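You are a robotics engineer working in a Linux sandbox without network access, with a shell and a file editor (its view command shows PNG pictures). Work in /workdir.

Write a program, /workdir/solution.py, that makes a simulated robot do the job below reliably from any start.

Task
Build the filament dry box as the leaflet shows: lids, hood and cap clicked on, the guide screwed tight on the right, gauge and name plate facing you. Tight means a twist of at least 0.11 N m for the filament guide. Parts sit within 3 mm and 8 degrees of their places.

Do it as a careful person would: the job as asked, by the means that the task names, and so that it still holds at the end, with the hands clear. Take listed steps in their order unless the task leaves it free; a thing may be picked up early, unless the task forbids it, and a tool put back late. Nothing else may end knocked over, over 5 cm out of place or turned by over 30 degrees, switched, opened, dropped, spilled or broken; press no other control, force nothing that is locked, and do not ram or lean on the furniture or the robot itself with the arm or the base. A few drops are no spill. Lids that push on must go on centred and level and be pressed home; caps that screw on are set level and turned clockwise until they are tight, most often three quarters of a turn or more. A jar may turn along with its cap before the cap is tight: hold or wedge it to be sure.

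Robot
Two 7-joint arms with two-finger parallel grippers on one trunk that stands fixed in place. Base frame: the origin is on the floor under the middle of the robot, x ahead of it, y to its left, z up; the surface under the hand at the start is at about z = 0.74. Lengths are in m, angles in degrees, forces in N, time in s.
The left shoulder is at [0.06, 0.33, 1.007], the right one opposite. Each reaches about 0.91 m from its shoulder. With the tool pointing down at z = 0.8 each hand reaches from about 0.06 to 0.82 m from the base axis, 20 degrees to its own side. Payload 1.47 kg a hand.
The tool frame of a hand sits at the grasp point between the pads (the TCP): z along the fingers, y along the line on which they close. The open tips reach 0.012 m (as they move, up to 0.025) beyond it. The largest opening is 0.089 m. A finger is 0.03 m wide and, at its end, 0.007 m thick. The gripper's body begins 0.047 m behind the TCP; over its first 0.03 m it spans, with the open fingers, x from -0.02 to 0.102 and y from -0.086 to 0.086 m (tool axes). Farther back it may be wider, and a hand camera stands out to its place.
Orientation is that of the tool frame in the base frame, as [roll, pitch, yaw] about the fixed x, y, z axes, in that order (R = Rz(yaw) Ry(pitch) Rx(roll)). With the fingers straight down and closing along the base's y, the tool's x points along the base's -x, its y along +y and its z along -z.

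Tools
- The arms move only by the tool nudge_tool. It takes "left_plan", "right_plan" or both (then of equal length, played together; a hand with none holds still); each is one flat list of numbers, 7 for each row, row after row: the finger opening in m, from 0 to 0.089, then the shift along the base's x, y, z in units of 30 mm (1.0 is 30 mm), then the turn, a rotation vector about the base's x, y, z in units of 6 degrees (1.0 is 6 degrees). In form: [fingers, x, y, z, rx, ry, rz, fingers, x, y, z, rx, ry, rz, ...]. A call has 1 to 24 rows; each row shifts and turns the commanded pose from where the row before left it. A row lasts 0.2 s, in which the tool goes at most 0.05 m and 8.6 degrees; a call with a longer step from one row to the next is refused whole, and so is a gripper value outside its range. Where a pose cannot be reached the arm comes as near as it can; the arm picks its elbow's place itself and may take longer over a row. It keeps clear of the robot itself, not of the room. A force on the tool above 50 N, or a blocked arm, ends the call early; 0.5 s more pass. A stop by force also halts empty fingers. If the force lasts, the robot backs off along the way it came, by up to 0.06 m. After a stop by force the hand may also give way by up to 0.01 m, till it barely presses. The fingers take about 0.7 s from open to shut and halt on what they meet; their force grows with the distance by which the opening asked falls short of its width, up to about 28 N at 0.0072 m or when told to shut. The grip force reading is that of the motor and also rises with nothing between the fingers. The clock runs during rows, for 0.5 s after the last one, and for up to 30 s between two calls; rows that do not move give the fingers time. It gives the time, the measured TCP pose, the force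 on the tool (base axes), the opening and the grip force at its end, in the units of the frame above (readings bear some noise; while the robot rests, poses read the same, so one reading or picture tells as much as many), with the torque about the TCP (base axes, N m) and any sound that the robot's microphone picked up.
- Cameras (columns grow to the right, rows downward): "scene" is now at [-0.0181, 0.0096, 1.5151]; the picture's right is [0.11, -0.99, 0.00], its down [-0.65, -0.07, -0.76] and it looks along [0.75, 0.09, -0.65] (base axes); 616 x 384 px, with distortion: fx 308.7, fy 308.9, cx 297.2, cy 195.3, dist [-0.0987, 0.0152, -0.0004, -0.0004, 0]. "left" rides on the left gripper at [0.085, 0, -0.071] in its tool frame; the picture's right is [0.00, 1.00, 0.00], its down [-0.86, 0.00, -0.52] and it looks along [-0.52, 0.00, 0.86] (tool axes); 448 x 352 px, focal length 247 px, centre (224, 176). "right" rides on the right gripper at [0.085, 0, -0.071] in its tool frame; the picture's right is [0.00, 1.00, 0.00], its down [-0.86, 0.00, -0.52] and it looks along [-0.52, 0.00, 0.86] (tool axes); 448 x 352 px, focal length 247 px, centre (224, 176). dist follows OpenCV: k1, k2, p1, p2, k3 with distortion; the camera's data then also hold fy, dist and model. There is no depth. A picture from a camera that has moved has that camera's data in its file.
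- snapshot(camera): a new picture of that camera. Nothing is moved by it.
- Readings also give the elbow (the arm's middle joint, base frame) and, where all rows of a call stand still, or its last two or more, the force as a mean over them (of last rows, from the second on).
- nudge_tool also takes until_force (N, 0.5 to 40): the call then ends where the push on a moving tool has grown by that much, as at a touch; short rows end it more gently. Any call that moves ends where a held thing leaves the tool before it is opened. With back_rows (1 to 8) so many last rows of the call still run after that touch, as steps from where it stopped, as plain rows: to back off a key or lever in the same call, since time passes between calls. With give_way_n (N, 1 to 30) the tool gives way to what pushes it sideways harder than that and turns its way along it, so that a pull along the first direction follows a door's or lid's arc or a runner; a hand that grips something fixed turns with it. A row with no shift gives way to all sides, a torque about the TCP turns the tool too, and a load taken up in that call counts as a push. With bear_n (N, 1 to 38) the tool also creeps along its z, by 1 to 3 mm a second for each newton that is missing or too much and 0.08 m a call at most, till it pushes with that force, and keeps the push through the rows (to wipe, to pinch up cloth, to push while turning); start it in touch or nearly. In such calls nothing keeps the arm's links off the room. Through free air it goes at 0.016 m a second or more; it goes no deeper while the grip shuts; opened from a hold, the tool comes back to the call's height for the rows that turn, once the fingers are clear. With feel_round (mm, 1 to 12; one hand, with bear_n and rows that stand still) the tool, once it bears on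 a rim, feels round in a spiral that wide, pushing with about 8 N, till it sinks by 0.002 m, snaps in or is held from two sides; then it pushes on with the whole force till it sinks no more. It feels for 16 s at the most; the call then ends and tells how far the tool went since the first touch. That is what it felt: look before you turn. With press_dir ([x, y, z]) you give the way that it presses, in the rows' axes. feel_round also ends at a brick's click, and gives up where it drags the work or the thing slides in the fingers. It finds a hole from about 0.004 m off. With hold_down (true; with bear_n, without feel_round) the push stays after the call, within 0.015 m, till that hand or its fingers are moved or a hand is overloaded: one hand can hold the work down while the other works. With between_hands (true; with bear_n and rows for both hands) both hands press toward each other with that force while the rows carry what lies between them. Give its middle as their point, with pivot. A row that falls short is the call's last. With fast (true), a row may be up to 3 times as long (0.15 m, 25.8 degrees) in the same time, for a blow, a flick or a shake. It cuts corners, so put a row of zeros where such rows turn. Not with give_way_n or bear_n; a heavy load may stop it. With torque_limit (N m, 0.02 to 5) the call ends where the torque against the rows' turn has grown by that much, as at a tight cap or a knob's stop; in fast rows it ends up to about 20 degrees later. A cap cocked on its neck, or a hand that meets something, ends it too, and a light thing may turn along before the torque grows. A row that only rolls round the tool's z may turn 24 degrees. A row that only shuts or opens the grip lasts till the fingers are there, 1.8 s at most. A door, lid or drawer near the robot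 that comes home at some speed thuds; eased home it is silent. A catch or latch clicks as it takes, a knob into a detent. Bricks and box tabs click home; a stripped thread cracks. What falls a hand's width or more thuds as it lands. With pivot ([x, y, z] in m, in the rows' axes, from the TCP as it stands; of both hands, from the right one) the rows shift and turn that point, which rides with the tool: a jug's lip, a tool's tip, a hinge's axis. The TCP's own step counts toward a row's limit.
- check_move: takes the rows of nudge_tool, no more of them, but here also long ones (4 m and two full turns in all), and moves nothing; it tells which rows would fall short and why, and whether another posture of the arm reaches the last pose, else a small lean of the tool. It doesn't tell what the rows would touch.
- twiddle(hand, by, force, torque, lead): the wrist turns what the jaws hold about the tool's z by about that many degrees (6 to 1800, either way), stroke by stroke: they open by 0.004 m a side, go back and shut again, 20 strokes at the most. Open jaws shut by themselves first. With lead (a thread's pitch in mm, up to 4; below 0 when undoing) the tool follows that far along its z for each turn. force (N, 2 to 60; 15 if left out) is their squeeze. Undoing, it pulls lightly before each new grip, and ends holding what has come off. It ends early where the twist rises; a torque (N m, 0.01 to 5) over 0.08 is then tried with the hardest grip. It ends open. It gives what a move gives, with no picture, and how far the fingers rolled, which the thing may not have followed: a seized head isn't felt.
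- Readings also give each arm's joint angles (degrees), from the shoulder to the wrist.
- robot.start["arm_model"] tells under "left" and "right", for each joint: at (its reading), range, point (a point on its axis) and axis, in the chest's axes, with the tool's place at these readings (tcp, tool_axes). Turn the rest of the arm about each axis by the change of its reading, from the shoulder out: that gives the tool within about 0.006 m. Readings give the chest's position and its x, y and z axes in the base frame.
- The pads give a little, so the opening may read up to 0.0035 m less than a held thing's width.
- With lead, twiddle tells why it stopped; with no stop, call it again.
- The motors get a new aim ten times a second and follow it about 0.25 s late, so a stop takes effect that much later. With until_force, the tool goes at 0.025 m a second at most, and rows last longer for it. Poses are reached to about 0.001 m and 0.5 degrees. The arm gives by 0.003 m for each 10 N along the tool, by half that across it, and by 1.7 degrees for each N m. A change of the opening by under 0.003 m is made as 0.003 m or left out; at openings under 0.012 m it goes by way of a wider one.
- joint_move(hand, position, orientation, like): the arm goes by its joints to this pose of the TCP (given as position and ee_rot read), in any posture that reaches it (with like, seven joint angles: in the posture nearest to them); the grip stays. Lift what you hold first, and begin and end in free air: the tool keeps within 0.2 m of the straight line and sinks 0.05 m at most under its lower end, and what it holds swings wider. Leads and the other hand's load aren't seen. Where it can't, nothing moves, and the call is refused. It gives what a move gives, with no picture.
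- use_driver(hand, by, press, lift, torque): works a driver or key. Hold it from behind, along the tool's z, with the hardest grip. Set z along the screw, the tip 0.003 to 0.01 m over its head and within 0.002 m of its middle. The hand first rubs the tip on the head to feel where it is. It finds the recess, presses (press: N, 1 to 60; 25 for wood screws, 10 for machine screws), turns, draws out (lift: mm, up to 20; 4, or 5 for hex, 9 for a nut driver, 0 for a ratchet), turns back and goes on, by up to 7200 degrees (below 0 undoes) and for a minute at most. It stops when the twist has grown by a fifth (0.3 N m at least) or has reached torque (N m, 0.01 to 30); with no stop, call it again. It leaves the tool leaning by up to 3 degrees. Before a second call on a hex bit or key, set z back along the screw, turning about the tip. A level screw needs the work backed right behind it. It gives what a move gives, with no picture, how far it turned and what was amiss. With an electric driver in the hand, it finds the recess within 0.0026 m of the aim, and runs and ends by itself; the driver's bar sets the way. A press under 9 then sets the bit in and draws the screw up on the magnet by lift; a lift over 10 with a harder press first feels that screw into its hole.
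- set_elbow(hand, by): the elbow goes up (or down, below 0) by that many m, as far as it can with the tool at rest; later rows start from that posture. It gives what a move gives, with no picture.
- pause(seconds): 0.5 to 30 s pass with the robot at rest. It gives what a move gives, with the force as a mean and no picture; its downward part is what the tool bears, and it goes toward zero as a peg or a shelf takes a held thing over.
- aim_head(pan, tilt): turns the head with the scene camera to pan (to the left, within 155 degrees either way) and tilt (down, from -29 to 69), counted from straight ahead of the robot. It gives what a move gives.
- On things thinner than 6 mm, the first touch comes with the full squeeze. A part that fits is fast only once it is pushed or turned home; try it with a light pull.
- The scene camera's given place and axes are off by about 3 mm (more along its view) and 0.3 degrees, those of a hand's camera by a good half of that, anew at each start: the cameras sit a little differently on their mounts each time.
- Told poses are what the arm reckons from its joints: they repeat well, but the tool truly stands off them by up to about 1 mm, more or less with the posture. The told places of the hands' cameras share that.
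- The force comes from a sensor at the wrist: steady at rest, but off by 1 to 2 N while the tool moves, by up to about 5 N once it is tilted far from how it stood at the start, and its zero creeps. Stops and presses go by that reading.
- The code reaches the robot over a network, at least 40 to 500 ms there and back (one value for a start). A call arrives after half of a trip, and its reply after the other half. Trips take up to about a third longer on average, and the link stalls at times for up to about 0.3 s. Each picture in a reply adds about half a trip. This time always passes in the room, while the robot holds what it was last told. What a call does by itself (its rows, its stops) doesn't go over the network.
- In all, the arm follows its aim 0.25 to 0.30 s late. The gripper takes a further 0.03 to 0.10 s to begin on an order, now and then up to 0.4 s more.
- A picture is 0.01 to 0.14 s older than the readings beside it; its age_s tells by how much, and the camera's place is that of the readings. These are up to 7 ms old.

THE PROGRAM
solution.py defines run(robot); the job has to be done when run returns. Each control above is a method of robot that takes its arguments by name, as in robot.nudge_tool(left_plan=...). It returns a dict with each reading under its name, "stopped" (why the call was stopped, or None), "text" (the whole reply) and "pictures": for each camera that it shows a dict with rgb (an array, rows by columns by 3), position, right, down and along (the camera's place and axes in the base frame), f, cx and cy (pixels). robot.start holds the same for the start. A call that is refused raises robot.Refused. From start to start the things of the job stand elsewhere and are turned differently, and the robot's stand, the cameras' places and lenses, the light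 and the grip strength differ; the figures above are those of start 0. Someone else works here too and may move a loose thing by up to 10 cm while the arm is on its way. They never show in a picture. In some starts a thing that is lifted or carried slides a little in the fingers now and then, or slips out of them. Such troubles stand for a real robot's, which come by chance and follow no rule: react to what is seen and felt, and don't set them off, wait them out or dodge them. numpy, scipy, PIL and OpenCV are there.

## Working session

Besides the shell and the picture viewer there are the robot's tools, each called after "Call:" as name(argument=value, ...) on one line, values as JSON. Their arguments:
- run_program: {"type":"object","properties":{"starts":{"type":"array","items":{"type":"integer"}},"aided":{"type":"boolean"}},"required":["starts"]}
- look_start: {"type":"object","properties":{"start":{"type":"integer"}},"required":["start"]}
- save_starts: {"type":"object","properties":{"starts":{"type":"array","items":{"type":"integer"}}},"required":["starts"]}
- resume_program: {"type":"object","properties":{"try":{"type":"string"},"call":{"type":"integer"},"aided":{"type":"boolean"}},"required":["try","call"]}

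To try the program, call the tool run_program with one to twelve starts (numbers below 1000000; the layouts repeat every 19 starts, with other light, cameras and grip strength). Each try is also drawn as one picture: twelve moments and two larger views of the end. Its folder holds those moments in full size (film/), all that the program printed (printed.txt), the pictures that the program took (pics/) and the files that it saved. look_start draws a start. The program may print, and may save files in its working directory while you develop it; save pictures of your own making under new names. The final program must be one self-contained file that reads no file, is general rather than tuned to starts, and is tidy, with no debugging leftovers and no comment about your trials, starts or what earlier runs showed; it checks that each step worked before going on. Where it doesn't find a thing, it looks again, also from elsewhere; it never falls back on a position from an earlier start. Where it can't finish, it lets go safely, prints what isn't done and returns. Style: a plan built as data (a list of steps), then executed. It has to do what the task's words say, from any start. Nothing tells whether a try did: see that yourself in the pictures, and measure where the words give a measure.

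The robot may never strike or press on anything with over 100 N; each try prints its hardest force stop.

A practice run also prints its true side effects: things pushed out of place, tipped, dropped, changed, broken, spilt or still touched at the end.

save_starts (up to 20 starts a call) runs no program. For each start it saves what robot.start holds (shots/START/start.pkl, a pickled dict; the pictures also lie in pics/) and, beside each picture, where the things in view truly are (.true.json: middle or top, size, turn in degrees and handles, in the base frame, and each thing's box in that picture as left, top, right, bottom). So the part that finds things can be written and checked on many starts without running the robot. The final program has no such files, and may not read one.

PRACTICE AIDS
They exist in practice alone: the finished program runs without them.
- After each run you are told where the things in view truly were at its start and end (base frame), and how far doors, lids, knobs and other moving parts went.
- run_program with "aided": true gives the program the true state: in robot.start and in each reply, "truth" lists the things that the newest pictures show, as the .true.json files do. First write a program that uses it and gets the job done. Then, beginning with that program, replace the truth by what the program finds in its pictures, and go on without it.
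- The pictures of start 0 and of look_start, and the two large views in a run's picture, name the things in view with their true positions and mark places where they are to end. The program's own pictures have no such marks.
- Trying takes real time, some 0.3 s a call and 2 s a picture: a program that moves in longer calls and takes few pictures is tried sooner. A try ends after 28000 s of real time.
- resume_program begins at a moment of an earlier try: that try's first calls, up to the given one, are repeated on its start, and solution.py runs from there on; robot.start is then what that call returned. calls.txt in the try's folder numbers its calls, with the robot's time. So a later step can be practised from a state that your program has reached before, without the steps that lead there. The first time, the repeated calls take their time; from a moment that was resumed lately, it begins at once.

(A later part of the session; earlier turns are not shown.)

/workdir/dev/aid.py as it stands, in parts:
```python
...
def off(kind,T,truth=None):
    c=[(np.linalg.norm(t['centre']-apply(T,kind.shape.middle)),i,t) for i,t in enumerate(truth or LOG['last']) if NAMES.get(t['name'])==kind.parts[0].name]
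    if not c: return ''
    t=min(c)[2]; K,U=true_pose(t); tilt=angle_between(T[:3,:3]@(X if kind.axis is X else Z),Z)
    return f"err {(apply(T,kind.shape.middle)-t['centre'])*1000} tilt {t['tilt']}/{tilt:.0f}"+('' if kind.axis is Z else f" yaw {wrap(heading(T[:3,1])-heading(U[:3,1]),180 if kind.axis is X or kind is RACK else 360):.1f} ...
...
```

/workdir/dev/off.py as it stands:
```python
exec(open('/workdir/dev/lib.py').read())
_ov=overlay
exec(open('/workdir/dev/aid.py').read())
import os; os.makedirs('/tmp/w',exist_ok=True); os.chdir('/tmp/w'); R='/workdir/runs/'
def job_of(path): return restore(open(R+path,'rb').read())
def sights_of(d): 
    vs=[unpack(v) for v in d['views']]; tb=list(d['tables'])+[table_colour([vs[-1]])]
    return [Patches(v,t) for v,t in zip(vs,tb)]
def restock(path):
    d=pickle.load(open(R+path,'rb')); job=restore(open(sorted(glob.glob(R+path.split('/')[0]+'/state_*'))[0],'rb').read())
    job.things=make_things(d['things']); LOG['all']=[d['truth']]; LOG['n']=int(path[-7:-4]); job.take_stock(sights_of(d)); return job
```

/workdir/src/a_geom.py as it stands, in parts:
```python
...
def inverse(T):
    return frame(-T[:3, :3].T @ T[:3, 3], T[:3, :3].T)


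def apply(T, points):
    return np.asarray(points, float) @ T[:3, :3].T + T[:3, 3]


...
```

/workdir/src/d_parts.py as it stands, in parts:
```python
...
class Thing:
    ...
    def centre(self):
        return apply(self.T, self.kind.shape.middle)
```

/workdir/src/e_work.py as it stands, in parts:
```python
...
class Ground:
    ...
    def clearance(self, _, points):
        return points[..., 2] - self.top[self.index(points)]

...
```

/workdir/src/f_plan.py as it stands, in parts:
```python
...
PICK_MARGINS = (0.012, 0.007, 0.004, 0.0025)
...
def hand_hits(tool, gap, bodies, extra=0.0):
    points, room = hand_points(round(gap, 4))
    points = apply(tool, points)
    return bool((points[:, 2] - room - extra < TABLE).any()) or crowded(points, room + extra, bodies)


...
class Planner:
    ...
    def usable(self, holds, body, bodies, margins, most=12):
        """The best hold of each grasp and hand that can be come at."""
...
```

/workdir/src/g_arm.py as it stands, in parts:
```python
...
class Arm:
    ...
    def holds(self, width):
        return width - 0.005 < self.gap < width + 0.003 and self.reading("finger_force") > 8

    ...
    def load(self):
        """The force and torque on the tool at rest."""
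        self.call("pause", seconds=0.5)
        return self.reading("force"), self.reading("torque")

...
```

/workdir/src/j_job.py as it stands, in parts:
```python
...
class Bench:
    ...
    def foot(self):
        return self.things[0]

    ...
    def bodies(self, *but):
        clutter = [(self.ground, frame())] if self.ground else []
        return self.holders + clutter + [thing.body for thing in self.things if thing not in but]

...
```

```bash
cd /workdir; cat src/c_shape.py; sed -n 1,110p src/e_work.py
```

```text
# ---------------------------------------------------------------- solids

BARE, DARK, GREY, WHITE, RED, ORANGE, YELLOW, GREEN, TEAL, BLUE = (1 << bit for bit in range(10))


class Solid:
    """A box, or a cylinder or tube along its z, with its place in the owner's frame (metres).

    It looks "drawn" (its edges show), "plain" (they do not) or "glass" (it hides nothing either).
    """

    def __init__(self, is_round, T, half, look="drawn", bore=-1.0):
        self.is_round, self.T, self.half, self.look, self.bore = is_round, T, np.array(half, float), look, bore
        self.back = inverse(T)
        rims = np.vstack([circle(0, 0, z, half[0], half[0] / 3)[:, :3] for z in (-half[2], half[2])])
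        self.corners = apply(T, rims if is_round else self.half * list(itertools.product((-1, 1), repeat=3)))
        self.colour = self.tints = 0

    def placed(self, T):
        solid = Solid(self.is_round, T @ self.T, self.half, self.look, self.bore)
        solid.colour, solid.tints = self.colour, self.tints
        return solid

    def clearance(self, points):
        p = np.abs(apply(self.back, points))
        if self.is_round:
            r = np.hypot(p[..., 0], p[..., 1])
            d = np.stack([np.maximum(r - self.half[0], self.bore - r), p[..., 2] - self.half[2]], axis=-1)
        else:
            d = p - self.half
        return np.linalg.norm(np.maximum(d, 0), axis=-1) + np.minimum(d.max(axis=-1), 0)

    def hides(self, eye, points, grow):
        """Whether the line of sight to each point runs through the solid."""
        o, half = apply(self.back, eye), self.half + grow
        d = apply(self.back, points) - o
        d = np.where(np.abs(d) < 1e-9, 1e-9, d)
        a, b = (-half - o) / d, (half - o) / d
        near, far = np.minimum(a, b).max(axis=1), np.maximum(a, b).min(axis=1)
        if self.is_round:
            dd, od = (d[:, :2] ** 2).sum(axis=1), d[:, :2] @ o[:2]
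            root = np.sqrt(np.maximum(od ** 2 - dd * (o[:2] @ o[:2] - half[0] ** 2), 0))
            near, far = np.maximum(near, (-od - root) / dd), np.minimum(far, (-od + root) / dd)
        return np.minimum(far, 1.0) > np.maximum(near, 0.0)

    def edges(self, eye, step):
        """Points on the edges and outline, with their directions."""
        r, _, h = self.half
        if self.is_round:
            e = apply(self.back, eye)
            runs = [circle(0, 0, z, radius, step) for z in (-h, h) for radius in (r, self.bore) if radius > 0]
            spread = np.arccos(min(1.0, r / max(np.hypot(e[0], e[1]), 1e-9)))
            for a in np.arctan2(e[1], e[0]) + np.array([-spread, spread]):
                runs.append(line((r * np.cos(a), r * np.sin(a), -h), (r * np.cos(a), r * np.sin(a), h), step))
        else:
            corners = self.half * list(itertools.product((-1, 1), repeat=3))
            runs = [line(a, b, step) for a, b in itertools.combinations(corners, 2) if (a != b).sum() == 1]
        runs = np.vstack(runs)
        return np.hstack([apply(self.T, runs[:, :3]), runs[:, 3:] @ self.T[:3, :3].T])

    def surface(self, step):
        """Points spread over the surface."""
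        ticks = [np.linspace(-h, h, int(np.ceil(2 * h / step)) + 1) for h in self.half]
        p = np.array(list(itertools.product(*ticks)))
        p = p[(np.abs(p) >= self.half - 1e-9).any(axis=1)]
        if self.is_round:
            p[:, :2] = unit(p[:, :2]) * np.abs(p[:, :2]).max(axis=1, keepdims=True)
        return apply(self.T, p)


def line(a, b, step):
    a, b = np.asarray(a, float), np.asarray(b, float)
    n = max(1, int(np.linalg.norm(b - a) / step))
    return np.hstack([a + (b - a) * ((np.arange(n) + 0.5) / n)[:, None], np.tile(unit(b - a), (n, 1))])


def circle(x, y, z, r, step):
    a = np.linspace(0, 2 * np.pi, max(12, int(2 * np.pi * r / step)), endpoint=False)
    return np.c_[x + r * np.cos(a), y + r * np.sin(a), z + 0 * a, -np.sin(a), np.cos(a), 0 * a]


def box(xs, ys, zs, look="drawn"):
    """A box from its extents in millimetres."""
    spans = np.array([xs, ys, zs], float) / 1000
    return Solid(False, frame(spans.mean(axis=1)), np.abs(spans[:, 1] - spans[:, 0]) / 2, look)


def cylinder(radius, zs, x=0.0, y=0.0, look="drawn", bore=-1000.0):
    """An upright cylinder from its measures in millimetres."""
    return Solid(True, frame(np.array([x, y, sum(zs) / 2]) / 1000),
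                 np.array([radius, radius, abs(zs[1] - zs[0]) / 2]) / 1000, look, bore / 1000)


def drum(radius, xs, bore=-1000.0):
    """A cylinder that lies along x."""
    return cylinder(radius, xs, bore=bore).placed(turn(Y, 90))


def painted(colour, *solids, or_else=0):
    """Gives solids the colour by which they are found, and others that they may show as well."""
    for solid in solids:
        solid.colour, solid.tints = colour, colour | or_else
    return list(solids)


def rectangle(x, y, half_x, half_y, z):
    corners = [(x + a * half_x, y + b * half_y, z) for a, b in ((-1, -1), (1, -1), (1, 1), (-1, 1))]
    return list(zip(corners, corners[1:] + corners[:1]))


def walls(x, y, outer, inner, zs, look):
    """The four walls between two rectangles, given by their half sizes."""
    return [wall for s in (-1, 1) for wall in (
        box((x + s * inner[0], x + s * outer[0]), (y - outer[1], y + outer[1]), zs, look),
        box((x - outer[0], x + outer[0]), (y + s * inner[1], y + s * outer[1]), zs, look))]


class Shape:
    """Solids, and further lines (two ends) and level circles (x, y, z, radius) in millimetres."""

    def __init__(self, solids, lines=(), circles=(), clear=False):
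        self.solids, self.clear, self.berth = solids, clear, 0.0
        self.coloured = [s for s in solids if s.colour]
        self.colours = {s.colour: s.tints for s in self.coloured}
        self.lines = np.array(lines, float) / 1000
        self.circles = np.array(circles, float) / 1000
        self.corners = np.vstack([s.corners for s in solids])
        self.low, self.high = self.corners.min(axis=0), self.corners.max(axis=0)
        self.middle = (self.low + self.high) / 2
        self.radius = np.linalg.norm(self.corners - self.middle, axis=1).max()

    def with_berth(self, berth):
        """The same shape, to be passed with so much more room."""
        shape = copy.copy(self)
        shape.berth, shape.radius = berth, self.radius + berth
        return shape

    def clearance(self, T, points):
        local = apply(inverse(T), points)
        return np.min([s.clearance(local) for s in self.solids], axis=0) - self.berth

    def hides(self, T, eye, points, grow):
        back = inverse(T)
        eye, points = apply(back, eye), apply(back, points)
        return np.any([s.hides(eye, points, grow) for s in self.solids if s.look != "glass"], axis=0)

    def edges(self, T, eye, step):
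        local_eye = apply(inverse(T), eye)
        runs = [s.edges(local_eye, step) for s in self.solids if s.look == "drawn"]
        runs += [line(a, b, step) for a, b in self.lines] + [circle(*c, step) for c in self.circles]
        runs = np.vstack(runs)
        return apply(T, runs[:, :3]), runs[:, 3:] @ T[:3, :3].T

    def surface(self, step):
        return np.vstack([s.surface(step) for s in self.solids])



# ---------------------------------------------------------------- finding things by their colours

HUES = {RED: -4, ORANGE: -56, YELLOW: -82, GREEN: -149, TEAL: 180, BLUE: 135}
BARE_CHROMA = np.array([-0.18, -0.14])


def table_colour(views):
    """The logarithm of the table's colour in the pictures of one camera."""
    points = np.array([(x, y, TABLE) for x in np.arange(0.55, 0.9, 0.01) for y in np.arange(-0.5, 0.5, 0.01)])
    return np.median(np.vstack([np.log(view.colours(view.project(points)[:, None])[view.shows(points), 0] + 6)
                                for view in views]), axis=0)


class Patches:
    """A view sorted into colours. Things that have been found claim their pixels and hide what is lower."""

    def __init__(self, view, table):
        self.view = view
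        light = np.log(view.rgb + 6) - table
        away = light[..., [0, 2]] - light[..., [1]]
        chroma, level = away + BARE_CHROMA, light.mean(axis=2)
        strength, unlike = np.linalg.norm(chroma, axis=2), np.linalg.norm(away, axis=2)
        hue = np.degrees(np.arctan2(chroma[..., 1:], chroma[..., :1]))
        vivid, bare = (strength > 0.36) & (unlike > 0.25), (unlike < strength) & (level > -0.7)
        self.labels = np.select([vivid, bare, level > 0, level > -0.45],
                                [np.array(list(HUES))[np.abs(wrap(hue - list(HUES.values()))).argmin(axis=2)],
                                 BARE, WHITE, GREY], DARK).astype(np.uint16)
        self.cover = np.zeros(level.shape, np.float32)
        for shape, T in view.blockers:
            self.claim(shape, T, np.inf)

    def polygon(self, solid, T, origin=0):
        return cv2.convexHull(np.rint((self.view.project(apply(T, solid.corners)) - origin) * 16).astype(np.int32))

    def claim(self, shape, T, height=None):
        for solid in shape.solids:
            if (solid.colour or height) and apply(inverse(self.view.T) @ T, solid.T[:3, 3])[2] > 0.01:
                mask = cv2.fillConvexPoly(np.zeros(self.cover.shape, np.uint8), self.polygon(solid, T), 1, shift=4)
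                mask = (cv2.dilate(mask, np.ones((7, 7))) > 0) & (bool(height) | (self.labels & solid.colour > 0))
                self.labels[mask] = 0
                self.cover[mask] = np.maximum(self.cover[mask], height or apply(T, solid.corners)[:, 2].max())

    def mask(self, colour):
        return cv2.morphologyEx((self.labels & colour > 0).astype(np.uint8), cv2.MORPH_OPEN, np.ones((3, 3)))

    def blobs(self, colour, z, least):
        """Where the patches of a colour lie if they are at the level z, given their least area there."""
        _, _, stats, centres = cv2.connectedComponentsWithStats(self.mask(colour))
        points = self.view.on_level(centres, z)[1:]
        areas = stats[1:, cv2.CC_STAT_AREA] * ((points - self.view.eye) ** 2).sum(axis=1) / self.view.K[0, 0] ** 2
        return points[(areas > least) & (areas < 60 * least)]

    def compare(self, shape, T):
        """For each colour of a shape: the pixels that agree with it, those that could, and all of them."""
        uv = self.view.project(apply(T, shape.corners))
        low, high = np.floor(uv.min(axis=0)).astype(int) - 12, np.ceil(uv.max(axis=0)).astype(int) + 12
        a, b = np.maximum(low, 0), np.minimum(high, self.labels.shape[::-1])
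        if (b - a < 13).any() or (high - low > 1500).any():
            return np.zeros((len(shape.colours), 3))
        drawn, eye = np.zeros((high - low)[::-1], np.uint16), apply(inverse(T), self.view.eye)
        allowed = drawn.copy()
        for solid in sorted(shape.coloured, key=lambda solid: -abs(eye[2] - solid.T[2, 3])):
            polygon = self.polygon(solid, T, low)
            cv2.fillConvexPoly(drawn, polygon, solid.colour, shift=4)
            cv2.fillConvexPoly(allowed, polygon, solid.tints, shift=4)
        window, part = np.s_[a[1]:b[1], a[0]:b[0]], np.s_[a[1] - low[1]:b[1] - low[1], a[0] - low[0]:b[0] - low[0]]
        labels, plain = self.labels[window], self.cover[window] < apply(T, shape.middle)[2]
        agree, counts = labels & allowed[part] > 0, []
        for colour, tints in shape.colours.items():
            own = drawn == colour
            near = cv2.dilate(own[part].astype(np.uint8), np.ones((17, 17))) > 0
            counts.append(((own[part] & agree).sum(),
                           (own[part] & plain).sum() + (near & ~agree & (labels & tints > 0)).sum(), own.sum()))
        return np.array(counts, float)


def likeness(sights, shape, T):
    """How well a shape fills the patches of its colours, from 0 to 1."""
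    counts = np.array([sight.compare(shape, T) for sight in sights])
    agree, could = (counts[..., :2] / (counts[..., 2:] + 10)).sum(axis=0).T
    return float(np.mean(agree / (could + 0.4)))


def climb(sights, shape, T, shifts, turns, sizes=(4, 2, 1)):
    """Shifts and turns a shape along and about the given axes for as long as its likeness grows."""
    score = likeness(sights, shape, T)
    for size in sizes:
        for _ in range(8):
            before = score
            for axis, is_turn in [(a, False) for a in shifts] + [(a, True) for a in turns]:
                for sign in (size, -size):
                    step = sign * (0.001 + shape.radius / 50)
                    moved = (about(apply(T, shape.middle), axis, 3 * sign) if is_turn else frame(axis * step)) @ T
                    better = likeness(sights, shape, moved)
                    if better > score:
                        T, score = moved, better
                        break
            if score < before + 0.002:
                break
    return score, T


def hollowness(sights, T):
    """How clearly the views that face the cap's open end, if it lies like this, show a dark bore there."""
    rings = apply(T, np.vstack([circle(0, 0, 0, radius, radius / 4)[:, :3] for radius in (0.0042, 0.0071)]))
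    views = [sight.view for sight in sights if angle_between(T[:3, 2], T[:3, 3] - sight.view.eye) < 68]
    shades = [view.colours(view.project(rings).reshape(2, -1, 2)).mean(axis=2) for view in views]
    return sum(0.72 - np.median(bore / rim) for bore, rim in shades)
```

```bash
cd /workdir; cat > dev/mc2.py <<'E'
"""mc2.py indices: why has the planner no way?"""
exec(open('/workdir/dev/off.py').read())
import io; only=list(map(int,sys.argv[1:])); save_state=lambda job:0
for n,(s,i,T) in enumerate(pickle.load(open('/tmp/drops.pkl','rb'))):
    if n not in only: continue
    job=job_of(s); th=job.things[i]; th.T=T; k=th.kind; P=job.planner; B=job.bodies(th)
    picks=P.holds(k,[T],[*k.grasps,*k.spare])[0]
    free=[h for h in picks if not hand_hits(h.tool,h.grasp.width+0.0025,B)]
    us=P.usable(picks,(k.shape,T),B,PICK_MARGINS,99)
    loc=apply(inverse(job.foot.T)@T,k.shape.middle)*1000
    near=sorted((round(1000*float(o.kind.shape.clearance(o.T,apply(T,k.points)).min())),o.kind.name) for o in job.things if o is not th)[:3]
    print(n,k.name,'loc',loc.round(),'at',th.centre.round(3),'up',T[2,:3].round(2),'picks',len(picks),'free',len(free),'usable',len(us),near,flush=True)
E
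export OMP_NUM_THREADS=1
(python3 dev/mc2.py 2 4 7 14 15 18 24 29 31 32 33 34 37 41 46 50 54 56 58 60 62 63 66 71 77 84 96 98 99 101 107 109 113 > /tmp/a.txt 2>&1 &
python3 dev/mc2.py 116 120 122 135 155 158 159 161 162 163 164 165 168 169 170 171 174 175 176 181 182 183 185 186 189 191 193 194 208 213 217 > /tmp/b.txt 2>&1; wait); cat /tmp/a.txt /tmp/b.txt
```

```text
2 roller loc [-101. -157.   14.] at [ 0.6 -0.1  0.8] up [0. 0. 1.] picks 26 free 0 usable 0 [(0, 'name plate'), (10, 'gauge'), (38, 'hood')]
4 roller loc [-63. 132.  14.] at [0.6 0.1 0.8] up [0. 0. 1.] picks 18 free 0 usable 0 [(1, 'lid'), (12, 'foot'), (68, 'pot')]
7 roller loc [-117.  213.   14.] at [0.6 0.3 0.8] up [-0.  0.  1.] picks 16 free 2 usable 0 [(1, 'lid'), (24, 'pot'), (38, 'lid')]
14 roller loc [-42.  -0.  26.] at [0.7 0.1 0.8] up [-0.1  0.   1. ] picks 26 free 0 usable 0 [(0, 'foot'), (3, 'roller'), (70, 'roller rack')]
15 roller loc [-87.  26.  18.] at [0.6 0.1 0.8] up [0.2 0.  1. ] picks 47 free 0 usable 0 [(0, 'foot'), (8, 'roller rack'), (43, 'roller')]
18 roller loc [-137.  -39.   14.] at [ 0.5 -0.1  0.8] up [0. 0. 1.] picks 34 free 0 usable 0 [(0, 'roller rack'), (8, 'name plate'), (44, 'foot')]
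24 roller loc [-105.   34.   17.] at [0.7 0.1 0.8] up [-0.1  0.   1. ] picks 30 free 0 usable 0 [(0, 'roller rack'), (1, 'foot'), (14, 'roller')]
29 roller loc [-89.  27.  14.] at [0.7 0.1 0.8] up [-0.  0.  1.] picks 20 free 0 usable 0 [(1, 'foot'), (3, 'roller rack'), (33, 'roller')]
31 roller loc [ -9. -32.  24.] at [0.7 0.1 0.8] up [0. 0. 1.] picks 52 free 0 usable 0 [(0, 'foot'), (23, 'roller'), (93, 'roller rack')]
32 roller loc [-20. -15.  24.] at [0.7 0.  0.8] up [0. 0. 1.] picks 25 free 0 usable 0 [(0, 'foot'), (56, 'roller rack'), (63, 'roller')]
33 roller loc [-41. -15.  26.] at [ 0.6 -0.   0.8] up [-0.1  0.   1. ] picks 46 free 0 usable 0 [(0, 'foot'), (19, 'roller'), (88, 'gauge')]
34 roller loc [ -35. -238.   14.] at [ 0.7 -0.2  0.8] up [0. 0. 1.] picks 11 free 0 usable 0 [(0, 'hood'), (46, 'guide'), (55, 'gauge')]
37 roller loc [-43. -15.  26.] at [0.7 0.  0.8] up [-0.1  0.   1. ] picks 36 free 0 usable 0 [(0, 'foot'), (44, 'roller rack'), (47, 'roller')]
41 pot loc [127.  36.  15.] at [ 0.8 -0.   0.8] up [-1.  0.  0.] picks 2 free 0 usable 0 [(49, 'foot'), (70, 'roller'), (76, 'pot')]
46 pot loc [ -1. 134.  15.] at [0.7 0.1 0.8] up [-1.  0.  0.] picks 56 free 0 usable 0 [(7, 'foot'), (32, 'pot'), (50, 'spool')]
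50 pot loc [-25.  82.  30.] at [0.7 0.1 0.8] up [-0.9  0.  -0.4] picks 218 free 4 usable 0 [(0, 'foot'), (11, 'roller'), (12, 'pot')]
54 pot loc [-119. -114.   20.] at [ 0.5 -0.   0.8] up [-0.  0. -1.] picks 506 free 122 usable 16 [(8, 'gauge'), (27, 'name plate'), (29, 'foot')]
56 pot loc [-90. 101.  21.] at [0.7 0.  0.8] up [-0.1 -0.  -1. ] picks 248 free 40 usable 12 [(0, 'foot'), (1, 'roller rack'), (68, 'roller')]
58 pot loc [-35. 152.  15.] at [0.8 0.1 0.8] up [-1.  0.  0.] picks 14 free 0 usable 0 [(10, 'spool'), (21, 'foot'), (58, 'lid')]
60 pot loc [-33. 174.  15.] at [0.6 0.1 0.8] up [-1.  0.  0.] picks 68 free 0 usable 0 [(13, 'spool'), (46, 'foot'), (50, 'lid')]
62 pot loc [-72. 172.  15.] at [0.7 0.1 0.8] up [-1.  0.  0.] picks 22 free 0 usable 0 [(9, 'spool'), (19, 'lid'), (40, 'roller rack')]
63 pot loc [32. -0. 26.] at [0.8 0.  0.8] up [-1.  0.  0.] picks 74 free 0 usable 0 [(0, 'foot'), (5, 'roller'), (5, 'roller')]
66 pot loc [-33.  -4.  27.] at [0.7 0.  0.8] up [-1.   0.   0.1] picks 146 free 0 usable 0 [(0, 'foot'), (3, 'roller'), (7, 'roller')]
71 pot loc [  4. 100.  32.] at [0.7 0.2 0.8] up [-0.9  0.   0.4] picks 135 free 0 usable 0 [(0, 'pot'), (1, 'foot'), (33, 'roller')]
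77 pot loc [-0.  0. 25.] at [0.7 0.1 0.8] up [-1.  0. -0.] picks 158 free 4 usable 0 [(0, 'foot'), (0, 'roller'), (1, 'roller')]
84 lid loc [-40. 133.   5.] at [0.8 0.  0.7] up [-0.  0.  1.] picks 121 free 0 usable 0 [(12, 'foot'), (29, 'pot'), (38, 'spool')]
96 lid loc [-16.  13.  25.] at [0.7 0.1 0.8] up [-1.  0.  0.] picks 116 free 0 usable 0 [(0, 'foot'), (0, 'roller'), (23, 'roller')]
98 lid loc [-30.  -0.  15.] at [ 0.7 -0.1  0.8] up [ 0. -0.  1.] picks 358 free 0 usable 0 [(0, 'foot'), (6, 'roller'), (6, 'roller')]
99 lid loc [ -0. -55.  25.] at [ 0.7 -0.   0.8] up [-1.  0. -0.] picks 136 free 0 usable 0 [(0, 'foot'), (3, 'pot'), (6, 'roller')]
101 lid loc [-60. 135.  15.] at [0.7 0.2 0.8] up [-1.  0. -0.] picks 32 free 0 usable 0 [(13, 'foot'), (16, 'spool'), (47, 'pot')]
107 lid loc [-25. 126.   6.] at [0.7 0.2 0.7] up [-0.  0. -1.] picks 162 free 2 usable 2 [(4, 'foot'), (19, 'pot'), (38, 'pot')]
109 lid loc [ 0.  4. 15.] at [ 0.7 -0.   0.8] up [ 0.  0. -1.] picks 254 free 0 usable 0 [(0, 'foot'), (6, 'roller'), (13, 'roller')]
113 lid loc [-38. -67.  23.] at [ 0.8 -0.2  0.8] up [-0.2  0.  -1. ] picks 132 free 0 usable 0 [(0, 'foot'), (8, 'roller'), (31, 'pot')]
116 gauge loc [-15. -73.  30.] at [ 0.7 -0.   0.8] up [-0.8 -0.5  0.4] picks 13 free 0 usable 0 [(0, 'foot'), (0, 'pot'), (2, 'lid')]
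120 gauge loc [-10. -73.  25.] at [0.7 0.  0.8] up [-1. -0. -0.] picks 14 free 0 usable 0 [(0, 'foot'), (1, 'pot'), (5, 'roller')]
122 gauge loc [ -54. -117.   17.] at [ 0.6 -0.2  0.8] up [0.7 0.7 0. ] picks 9 free 0 usable 0 [(2, 'foot'), (42, 'guide'), (45, 'hood')]
135 gauge loc [  -2. -180.    7.] at [ 0.8 -0.1  0.7] up [-1. -0. -0.] picks 4 free 0 usable 0 [(38, 'hood'), (52, 'foot'), (68, 'pot')]
155 name plate loc [-49. -46.  19.] at [0.6 0.1 0.8] up [-0.9 -0.  -0.4] picks 12 free 0 usable 0 [(0, 'foot'), (3, 'gauge'), (6, 'roller')]
158 name plate loc [-73. -56.  14.] at [ 0.6 -0.   0.8] up [-0.9  0.4  0.1] picks 0 free 0 usable 0 [(0, 'foot'), (13, 'gauge'), (17, 'roller')]
159 name plate loc [-87. -94.  10.] at [0.6 0.  0.8] up [-1.  -0.1  0.2] picks 8 free 4 usable 4 [(0, 'foot'), (11, 'guide'), (37, 'gauge')]
161 name plate loc [-92. -28.   4.] at [0.7 0.  0.7] up [1. 0. 0.] picks 6 free 0 usable 0 [(0, 'roller rack'), (2, 'foot'), (44, 'gauge')]
162 name plate loc [-108.  -83.    4.] at [ 0.7 -0.   0.7] up [ 1. -0. -0.] picks 5 free 0 usable 0 [(6, 'roller rack'), (11, 'foot'), (54, 'gauge')]
163 name plate loc [-87.  -1.   8.] at [0.6 0.  0.7] up [-0.9  0.   0.4] picks 6 free 6 usable 6 [(0, 'foot'), (28, 'roller rack'), (43, 'roller')]
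164 name plate loc [ -97. -112.    4.] at [ 0.6 -0.1  0.7] up [ 1. -0.  0.] picks 6 free 0 usable 0 [(7, 'roller rack'), (11, 'foot'), (53, 'gauge')]
165 name plate loc [-106.  -54.    7.] at [ 0.7 -0.   0.7] up [1.  0.1 0. ] picks 6 free 0 usable 0 [(0, 'roller rack'), (12, 'foot'), (55, 'roller')]
168 name plate loc [-84. -67.  11.] at [ 0.7 -0.   0.8] up [ 1.  -0.2 -0.1] picks 4 free 0 usable 0 [(0, 'foot'), (15, 'roller rack'), (25, 'gauge')]
169 name plate loc [-105.   36.    4.] at [ 0.6 -0.   0.7] up [ 1.  0. -0.] picks 5 free 0 usable 0 [(8, 'foot'), (8, 'roller rack'), (54, 'roller')]
170 name plate loc [-62. -77.  18.] at [ 0.7 -0.2  0.8] up [-0.9 -0.   0.4] picks 5 free 3 usable 3 [(0, 'foot'), (17, 'gauge'), (22, 'roller')]
171 name plate loc [-98. -22.   4.] at [ 0.6 -0.1  0.7] up [ 1.  0. -0.] picks 6 free 0 usable 0 [(4, 'foot'), (32, 'roller rack'), (55, 'roller')]
174 name plate loc [-83. -62.  11.] at [ 0.7 -0.2  0.8] up [ 1.   0.1 -0.2] picks 6 free 4 usable 2 [(0, 'foot'), (29, 'gauge'), (30, 'roller')]
175 name plate loc [-91. -46.  10.] at [0.6 0.1 0.8] up [-1.  -0.1  0.2] picks 9 free 7 usable 7 [(0, 'foot'), (25, 'roller rack'), (31, 'gauge')]
176 name plate loc [-141.  -45.    7.] at [0.6 0.  0.7] up [1.  0.  0.3] picks 10 free 3 usable 3 [(1, 'roller rack'), (41, 'foot'), (84, 'roller')]
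181 name plate loc [-82. -60.   9.] at [ 0.7 -0.2  0.7] up [ 0.9 -0.  -0.5] picks 4 free 2 usable 2 [(0, 'foot'), (37, 'gauge'), (38, 'roller')]
182 name plate loc [-92. -58.   9.] at [ 0.7 -0.2  0.7] up [ 1.  -0.1 -0.2] picks 4 free 4 usable 4 [(0, 'foot'), (33, 'gauge'), (38, 'roller rack')]
183 name plate loc [-85. -61.   9.] at [ 0.7 -0.2  0.7] up [ 0.9 -0.  -0.4] picks 4 free 4 usable 4 [(1, 'foot'), (39, 'gauge'), (41, 'roller')]
185 name plate loc [-90. -58.  10.] at [ 0.6 -0.   0.8] up [1.  0.2 0. ] picks 0 free 0 usable 0 [(1, 'foot'), (18, 'roller rack'), (33, 'gauge')]
186 name plate loc [-84. -41.  10.] at [0.7 0.  0.8] up [-0.8 -0.   0.5] picks 6 free 0 usable 0 [(0, 'foot'), (9, 'roller rack'), (36, 'gauge')]
189 name plate loc [-88. -40.   9.] at [ 0.6 -0.1  0.7] up [-0.9 -0.   0.4] picks 6 free 6 usable 6 [(1, 'foot'), (40, 'gauge'), (45, 'roller')]
191 name plate loc [-144.  -54.    9.] at [ 0.6 -0.   0.7] up [ 1.  0. -0.] picks 10 free 3 usable 3 [(0, 'roller rack'), (46, 'foot'), (87, 'gauge')]
193 name plate loc [-94. -78.   9.] at [ 0.7 -0.   0.7] up [-0.9 -0.   0.4] picks 6 free 6 usable 6 [(1, 'foot'), (24, 'roller rack'), (42, 'gauge')]
194 guide loc [  22. -400.   13.] at [ 0.7 -0.3  0.8] up [-1.  0.  0.] picks 42 free 0 usable 0 [(1, 'cap'), (274, 'foot'), (281, 'hood')]
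208 cap loc [  17. -139.    9.] at [ 0.8 -0.1  0.7] up [-1.  0. -0.] picks 2 free 0 usable 0 [(23, 'foot'), (30, 'hood'), (38, 'pot')]
213 cap loc [-93.  11.   9.] at [0.6 0.  0.7] up [-1.  0. -0.] picks 32 free 0 usable 0 [(9, 'foot'), (14, 'name plate'), (35, 'hood')]
217 cap loc [  57. -269.    9.] at [ 0.8 -0.2  0.7] up [-1.  0. -0.] picks 0 free 0 usable 0 [(152, 'foot'), (159, 'hood'), (171, 'pot')]
```

```bash
cd /workdir; cat src/b_kin.py; sed -n 110,268p src/e_work.py
```

```text
# ---------------------------------------------------------------- arm kinematics

class Kinematics:
    """Forward and inverse kinematics of one arm, for many postures at once (degrees)."""

    STIFF = np.array([0.0, 0.04, 0.4, 0.0, 0.2, 0.0, 0.02])
    STRAIGHT_ELBOW = 22.0

    def __init__(self, start, hand):
        model = start["arm_model"][hand]
        chest = frame(start["chest position"], np.array(start["chest axes"]).T)
        self.zero = np.array(model["at"], float)
        self.low, self.high = np.array(model["range"], float).T
        self.low[3] = self.STRAIGHT_ELBOW
        self.points = apply(chest, model["point"])
        self.axes = unit(np.array(model["axis"]) @ chest[:3, :3].T)
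        self.tool = chest @ frame(model["tcp"], Rotation.from_matrix(np.array(model["tool_axes"]).T).as_matrix())
        self.shoulder = self.points[0]
        self.side = np.sign(self.shoulder[1])
        self.cross = np.array([np.cross(np.eye(3), a) for a in self.axes])

    def forward(self, q):
        """Tool frames, and each joint's point and axis."""
        q = np.atleast_2d(q)
        n = len(q)
        angle = np.radians(q - self.zero)
        R, t = np.tile(np.eye(3), (n, 1, 1)), np.zeros((n, 3))
        points, axes = np.empty((n, 7, 3)), np.empty((n, 7, 3))
        for j, K in enumerate(self.cross):
            points[:, j], axes[:, j] = R @ self.points[j] + t, R @ self.axes[j]
            a = angle[:, j, None, None]
            R = R @ (np.eye(3) + np.sin(a) * K + (1 - np.cos(a)) * (K @ K))
            t = points[:, j] - R @ self.points[j]
        T = np.tile(np.eye(4), (n, 1, 1))
        T[:, :3, :3], T[:, :3, 3] = R @ self.tool[:3, :3], R @ self.tool[:3, 3] + t
        return T, points, axes

    def _linearise(self, q, goals):
        T, points, axes = self.forward(q)
        spin = Rotation.from_matrix(goals[:, :3, :3] @ T[:, :3, :3].transpose(0, 2, 1)).as_rotvec()
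        error = np.concatenate([goals[:, :3, 3] - T[:, :3, 3], 0.3 * spin], axis=1)
        J = np.concatenate([np.cross(axes, T[:, None, :3, 3] - points), 0.3 * axes], axis=2)
        return error, J.transpose(0, 2, 1)

    def solve(self, goals, q, rounds=12, rest=None):
        """Damped least squares from the postures q; the free elbow is drawn toward `rest`."""
        q = np.array(q, float)
        for k in range(rounds):
            error, J = self._linearise(q, goals)
            back = J.transpose(0, 2, 1) @ np.linalg.inv(J @ J.transpose(0, 2, 1) + 2e-4 * np.eye(6))
            wish = np.radians(rest - q) * self.STIFF if rest is not None and k < rounds - 6 else 0 * q
            step = wish + (back @ (error - (J @ wish[..., None])[..., 0])[..., None])[..., 0]
            step /= np.maximum(1.0, np.abs(step).max(axis=1, keepdims=True) / 0.5)
            q = np.clip(q + np.degrees(step), self.low + 4, self.high - 4)
        error, J = self._linearise(q, goals)
        ease = np.sqrt(np.abs(np.linalg.eigvalsh(J @ J.transpose(0, 2, 1))[:, 0]))
        return q, np.where(np.linalg.norm(error, axis=1) < 0.0008, ease, 0.0)

    def postures(self, goals, rest):
        """A posture like `rest` for each goal, and its ease (zero out of reach)."""
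        q = np.tile(np.array(rest, float), (len(goals), 1))
        out = goals[:, :3, 3] - 0.2 * goals[:, :3, 2] - self.shoulder
        q[:, 0] -= self.side * np.degrees(np.arctan2(out[:, 1], out[:, 0]))
        local = self.forward(q)[0][:, :3, :3].transpose(0, 2, 1) @ goals[:, :3, :3]
        roll = np.degrees(np.arctan2(local[:, 1, 0] - local[:, 0, 1], local[:, 0, 0] + local[:, 1, 1]))
        q[:, 6] = np.clip(roll * np.sign(self.axes[6] @ self.tool[:3, 2]), -160, 160)
        return self.solve(goals, q, rounds=26, rest=np.array(rest, float))

    def balls(self, q):
        """Centres and radii of balls that cover the elbow, forearm and wrist."""
        T, points, axes = self.forward(q)
        elbow, wrist, flange = points[:, 3], points[:, 4], points[:, 6]
        back = axes[:, 4] * np.sign(((elbow - wrist) * axes[:, 4]).sum(axis=1, keepdims=True))
        centres = [elbow, wrist] + [wrist + back * d for d in (0.07, 0.14, 0.21, 0.28)]
        centres += [flange - T[:, :3, 2] * d for d in (0.04, 0.11)]
        return np.stack(centres, axis=1), np.array([0.08, 0.075, 0.07, 0.06, 0.06, 0.06, 0.055, 0.06])

    return sum(0.72 - np.median(bore / rim) for bore, rim in shades)


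def nearest_sights(sights, point):
    showing = [sight for sight in sights if sight.view.shows(point)[0]]
    return sorted(showing, key=lambda sight: np.linalg.norm(sight.view.eye - point))[:4]


def apart(points):
    """The points, less those that lie close to an earlier one."""
    kept = []
    for point in points:
        if all(np.linalg.norm(point - other) > 0.02 for other in kept):
            kept.append(point)
    return kept


Find = collections.namedtuple("Find", "score T sights adrift")


class Search:
    """Finds things of one kind, first by the patches of their most telling colour and then by their edges.

    If they may have been `upset`, it looks for them in any pose.
    """

    def __init__(self, sights, kind, ground, bodies, upset):
        self.sights, self.kind, self.ground, self.bodies, self.upset = sights, kind, ground, bodies, upset
        self.colour = kind.shape.coloured[0].colour
        corners = np.vstack([solid.corners for solid in kind.shape.coloured if solid.colour == self.colour])
        self.mark, self.least = corners.mean(axis=0), np.prod(np.sort(np.ptp(corners, axis=0))[:2]) * 0.25

    def at(self, point, attitudes, adrift):
        """The likeliest poses near those that put the telling colour at a point."""
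        near, shape = nearest_sights(self.sights, point), self.kind.shape
        if not near:
            return []
        poses = [frame(point) @ frame(R=R[:3, :3]) @ frame(-self.mark) for R in attitudes]
        scores = np.array([likeness(near, shape, T) for T in poses])
        peaks = (scores >= np.roll(scores, 1)) & (scores >= np.roll(scores, -1)) & (scores > max(0.1, 0.6 * scores.max()))
        shifts, turns = ([X, Y, Z], [X, Y, Z]) if adrift else ([X, Y], [Z] * (len(poses) > 1))
        return [Find(*climb(near, shape, poses[k], shifts, turns), near, adrift)
                for k in np.argsort(-scores * peaks)[:min(2 + 2 * adrift, peaks.sum())]]

    def resting(self, rests):
        """Where such things may lie on the table."""
        for rest in rests:
            z, yaws = apply(rest, self.mark)[2], (0,) if self.kind.stands_round(rest) else self.kind.yaws
            points = np.vstack([sight.blobs(self.colour, z, self.least) for sight in self.sights])
            for point in apart(points[self.ground.is_open(points)]):
                yield from self.at(point, [turn(Z, yaw) @ rest for yaw in yaws], False)

    def adrift(self):
        """Where such things may lie on or against others: at points that have their colour in most views."""
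        heights = TABLE + np.arange(0.004, 0.2, 0.003)
        rays = [point + np.outer((heights - TABLE) / (sight.view.eye[2] - TABLE), sight.view.eye - point)
                for sight in self.sights for point in sight.blobs(self.colour, TABLE, self.least)]
        if not rays:
            return
        rays, agree, could = np.array(rays), 0, 0
        for sight in self.sights:
            uv, seen = sight.view.project(rays.reshape(-1, 3)), sight.view.shows(rays.reshape(-1, 3))
            mask = cv2.GaussianBlur(sight.mask(self.colour).astype(np.float32), (0, 0), 4)
            agree, could = agree + seen * sight.view.colours(uv.reshape(len(rays), -1, 2), mask).ravel(), could + seen
        votes = (agree / (could + 2)).reshape(len(rays), -1) * self.ground.is_open(rays)
        best = [rays[k, votes[k].argmax()] for k in np.argsort(-votes.max(axis=1)) if votes[k].max() > 0.2]
        spins = (0,) if self.kind.axis is not None else self.kind.yaws[::2]
        attitudes = [turn(Z, yaw) @ turn(Y, tilt) @ turn(Z, spin)
                     for spin in spins for tilt in range(15, 180, 30) for yaw in range(0, 360, 30)]
        for point in apart(best)[:4]:
            yield from self.at(point, attitudes, True)

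    def sharpened(self, find):
        """A find fitted to the edges, and scored by them and by how usual it is."""
        kind, T, views = self.kind, find.T, [sight.view for sight in find.sights[:4 if self.upset else 2]]
        if find.adrift:
            for reach in (1.0, 0.5):
                fit = Fitter(views, kind.shape, T, [slide(axis, 0.004 * reach) for axis in (X, Y, Z)],
                             [swivel(axis, 10 * reach) for axis in (X, Y, Z)], self.bodies).best()
                T = fit.T
        else:
            reach = 0.004 + kind.shape.radius / 12
            wide = [slide(X, reach), slide(Y, reach)] + [swivel(Z, 8)] * (not kind.stands_round(T))
            fit = Fitter(views, kind.shape, T, wide, others=self.bodies).best()
        odds = (0.95 + 0.05 * fit.T[2, 2]) * (0.85 if find.adrift else 1.0)
        return find._replace(score=np.sqrt(fit.score) * odds, T=kind.levelled(fit.T))

    def best(self, count):
        """The poses of up to `count` things, whose pixels it claims. A lid alone must not pass for a pot with its lid."""
        kind, finds = self.kind, []
        others = [rest for rest in kind.rests if not any(np.allclose(rest, T) for T in kind.usual)]
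        sources = (self.resting(kind.usual + others), self.adrift()) if self.upset else (self.resting(kind.usual),)
        for rough in sources if count else ():
            rough = sorted((f for f in rough if self.ground.is_open(apply(f.T, kind.shape.middle))), key=lambda f: -f.score)
            rough = [f for f in rough[:4 * count + 2] if f.score > max(0.2, 0.5 * rough[0].score)]
            rough += [f._replace(T=kind.end_for_end(f.T)) for f in rough[:2] if self.upset and kind is LID]
            finds += [self.sharpened(f) for f in rough]
        for _ in range(count):
            merit, T = max(((f.score * likeness(f.sights, kind.shape, f.T), f.T) for f in finds),
                           key=lambda pair: pair[0], default=(0, None))
            if merit < (0.37 if kind is JAR else 0.15):
                return
            for sight in self.sights:
                sight.claim(kind.shape, T)
            yield T


class Ground:
    """A map of the table: how far it goes, and how high the clutter stands that is no part of the job."""

    CELL, CORNER, SIZE = 0.01, np.array([0.2, -1.0]), (120, 200)
    middle, radius = np.array([0.8, 0.0, TABLE]), 1.5

    def __init__(self, sights):
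        self.cells = np.dstack([np.dstack(np.indices(self.SIZE)) * self.CELL + self.CORNER, np.full(self.SIZE, TABLE)])
        bare = cv2.morphologyEx((self.votes(sights, 0.0)[0] > 0).astype(np.uint8), cv2.MORPH_OPEN, np.ones((5, 5)))
        _, pieces, stats, _ = cv2.connectedComponentsWithStats(bare)
        rim = cv2.convexHull(cv2.findNonZero((pieces == 1 + stats[1:, cv2.CC_STAT_AREA].argmax()).astype(np.uint8)))
        self.table = cv2.fillConvexPoly(np.zeros(self.SIZE, np.uint8), rim, 1) > 0
        self.open, self.top = self.table, np.zeros(self.SIZE)

    def votes(self, sights, height):
        """How many views see bare table through each cell at this height, and how many see something unknown."""
        points, bare, unknown = self.cells.reshape(-1, 3) + height * Z, 0, 0
        for sight in sights:
            uv = np.rint(sight.view.project(points)).astype(int)
            inside = ((uv >= 0) & (uv < sight.labels.shape[::-1])).all(axis=1)
            labels = sight.labels[uv[:, 1] * inside, uv[:, 0] * inside] * inside
            bare, unknown = bare + (labels == BARE), unknown + (labels > BARE)
        return bare.reshape(self.SIZE), unknown.reshape(self.SIZE)

    def shut_out_furniture(self, sights):
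        """Rules out broad stretches where no table shows, like the leaflet with its pictures of the parts."""
        bare, unknown = self.votes(sights, 0.0)
        self.open = self.table & ~ndimage.binary_opening(((bare == 0) & (unknown > 0)) | ~self.table, np.ones((11, 11)))

    def add_clutter(self, sights, bodies):
        bare, unknown = self.votes(sights, 0.0)
        standing = ndimage.binary_erosion(self.table) & (bare == 0) & (unknown > 0)
        for shape, T in bodies:
            standing &= shape.clearance(T, self.cells) > 0.025
        standing = ndimage.binary_opening(standing, np.ones((3, 3)))
        for height in np.arange(0.02, 0.31, 0.02):
            self.top[ndimage.binary_dilation(standing, np.ones((3, 3)))] = TABLE + height
            standing &= self.votes(sights, height)[0] == 0

    def index(self, points):
        cell = np.clip(np.rint((points[..., :2] - self.CORNER) / self.CELL), 0, np.array(self.SIZE) - 1).astype(int)
        return cell[..., 0], cell[..., 1]

    def is_open(self, points):
        return self.open[self.index(points)]

    def clearance(self, _, points):
        return points[..., 2] - self.top[self.index(points)]

    @staticmethod
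    def hides(_, eye, points, grow):
        return np.zeros(len(points), bool)
```

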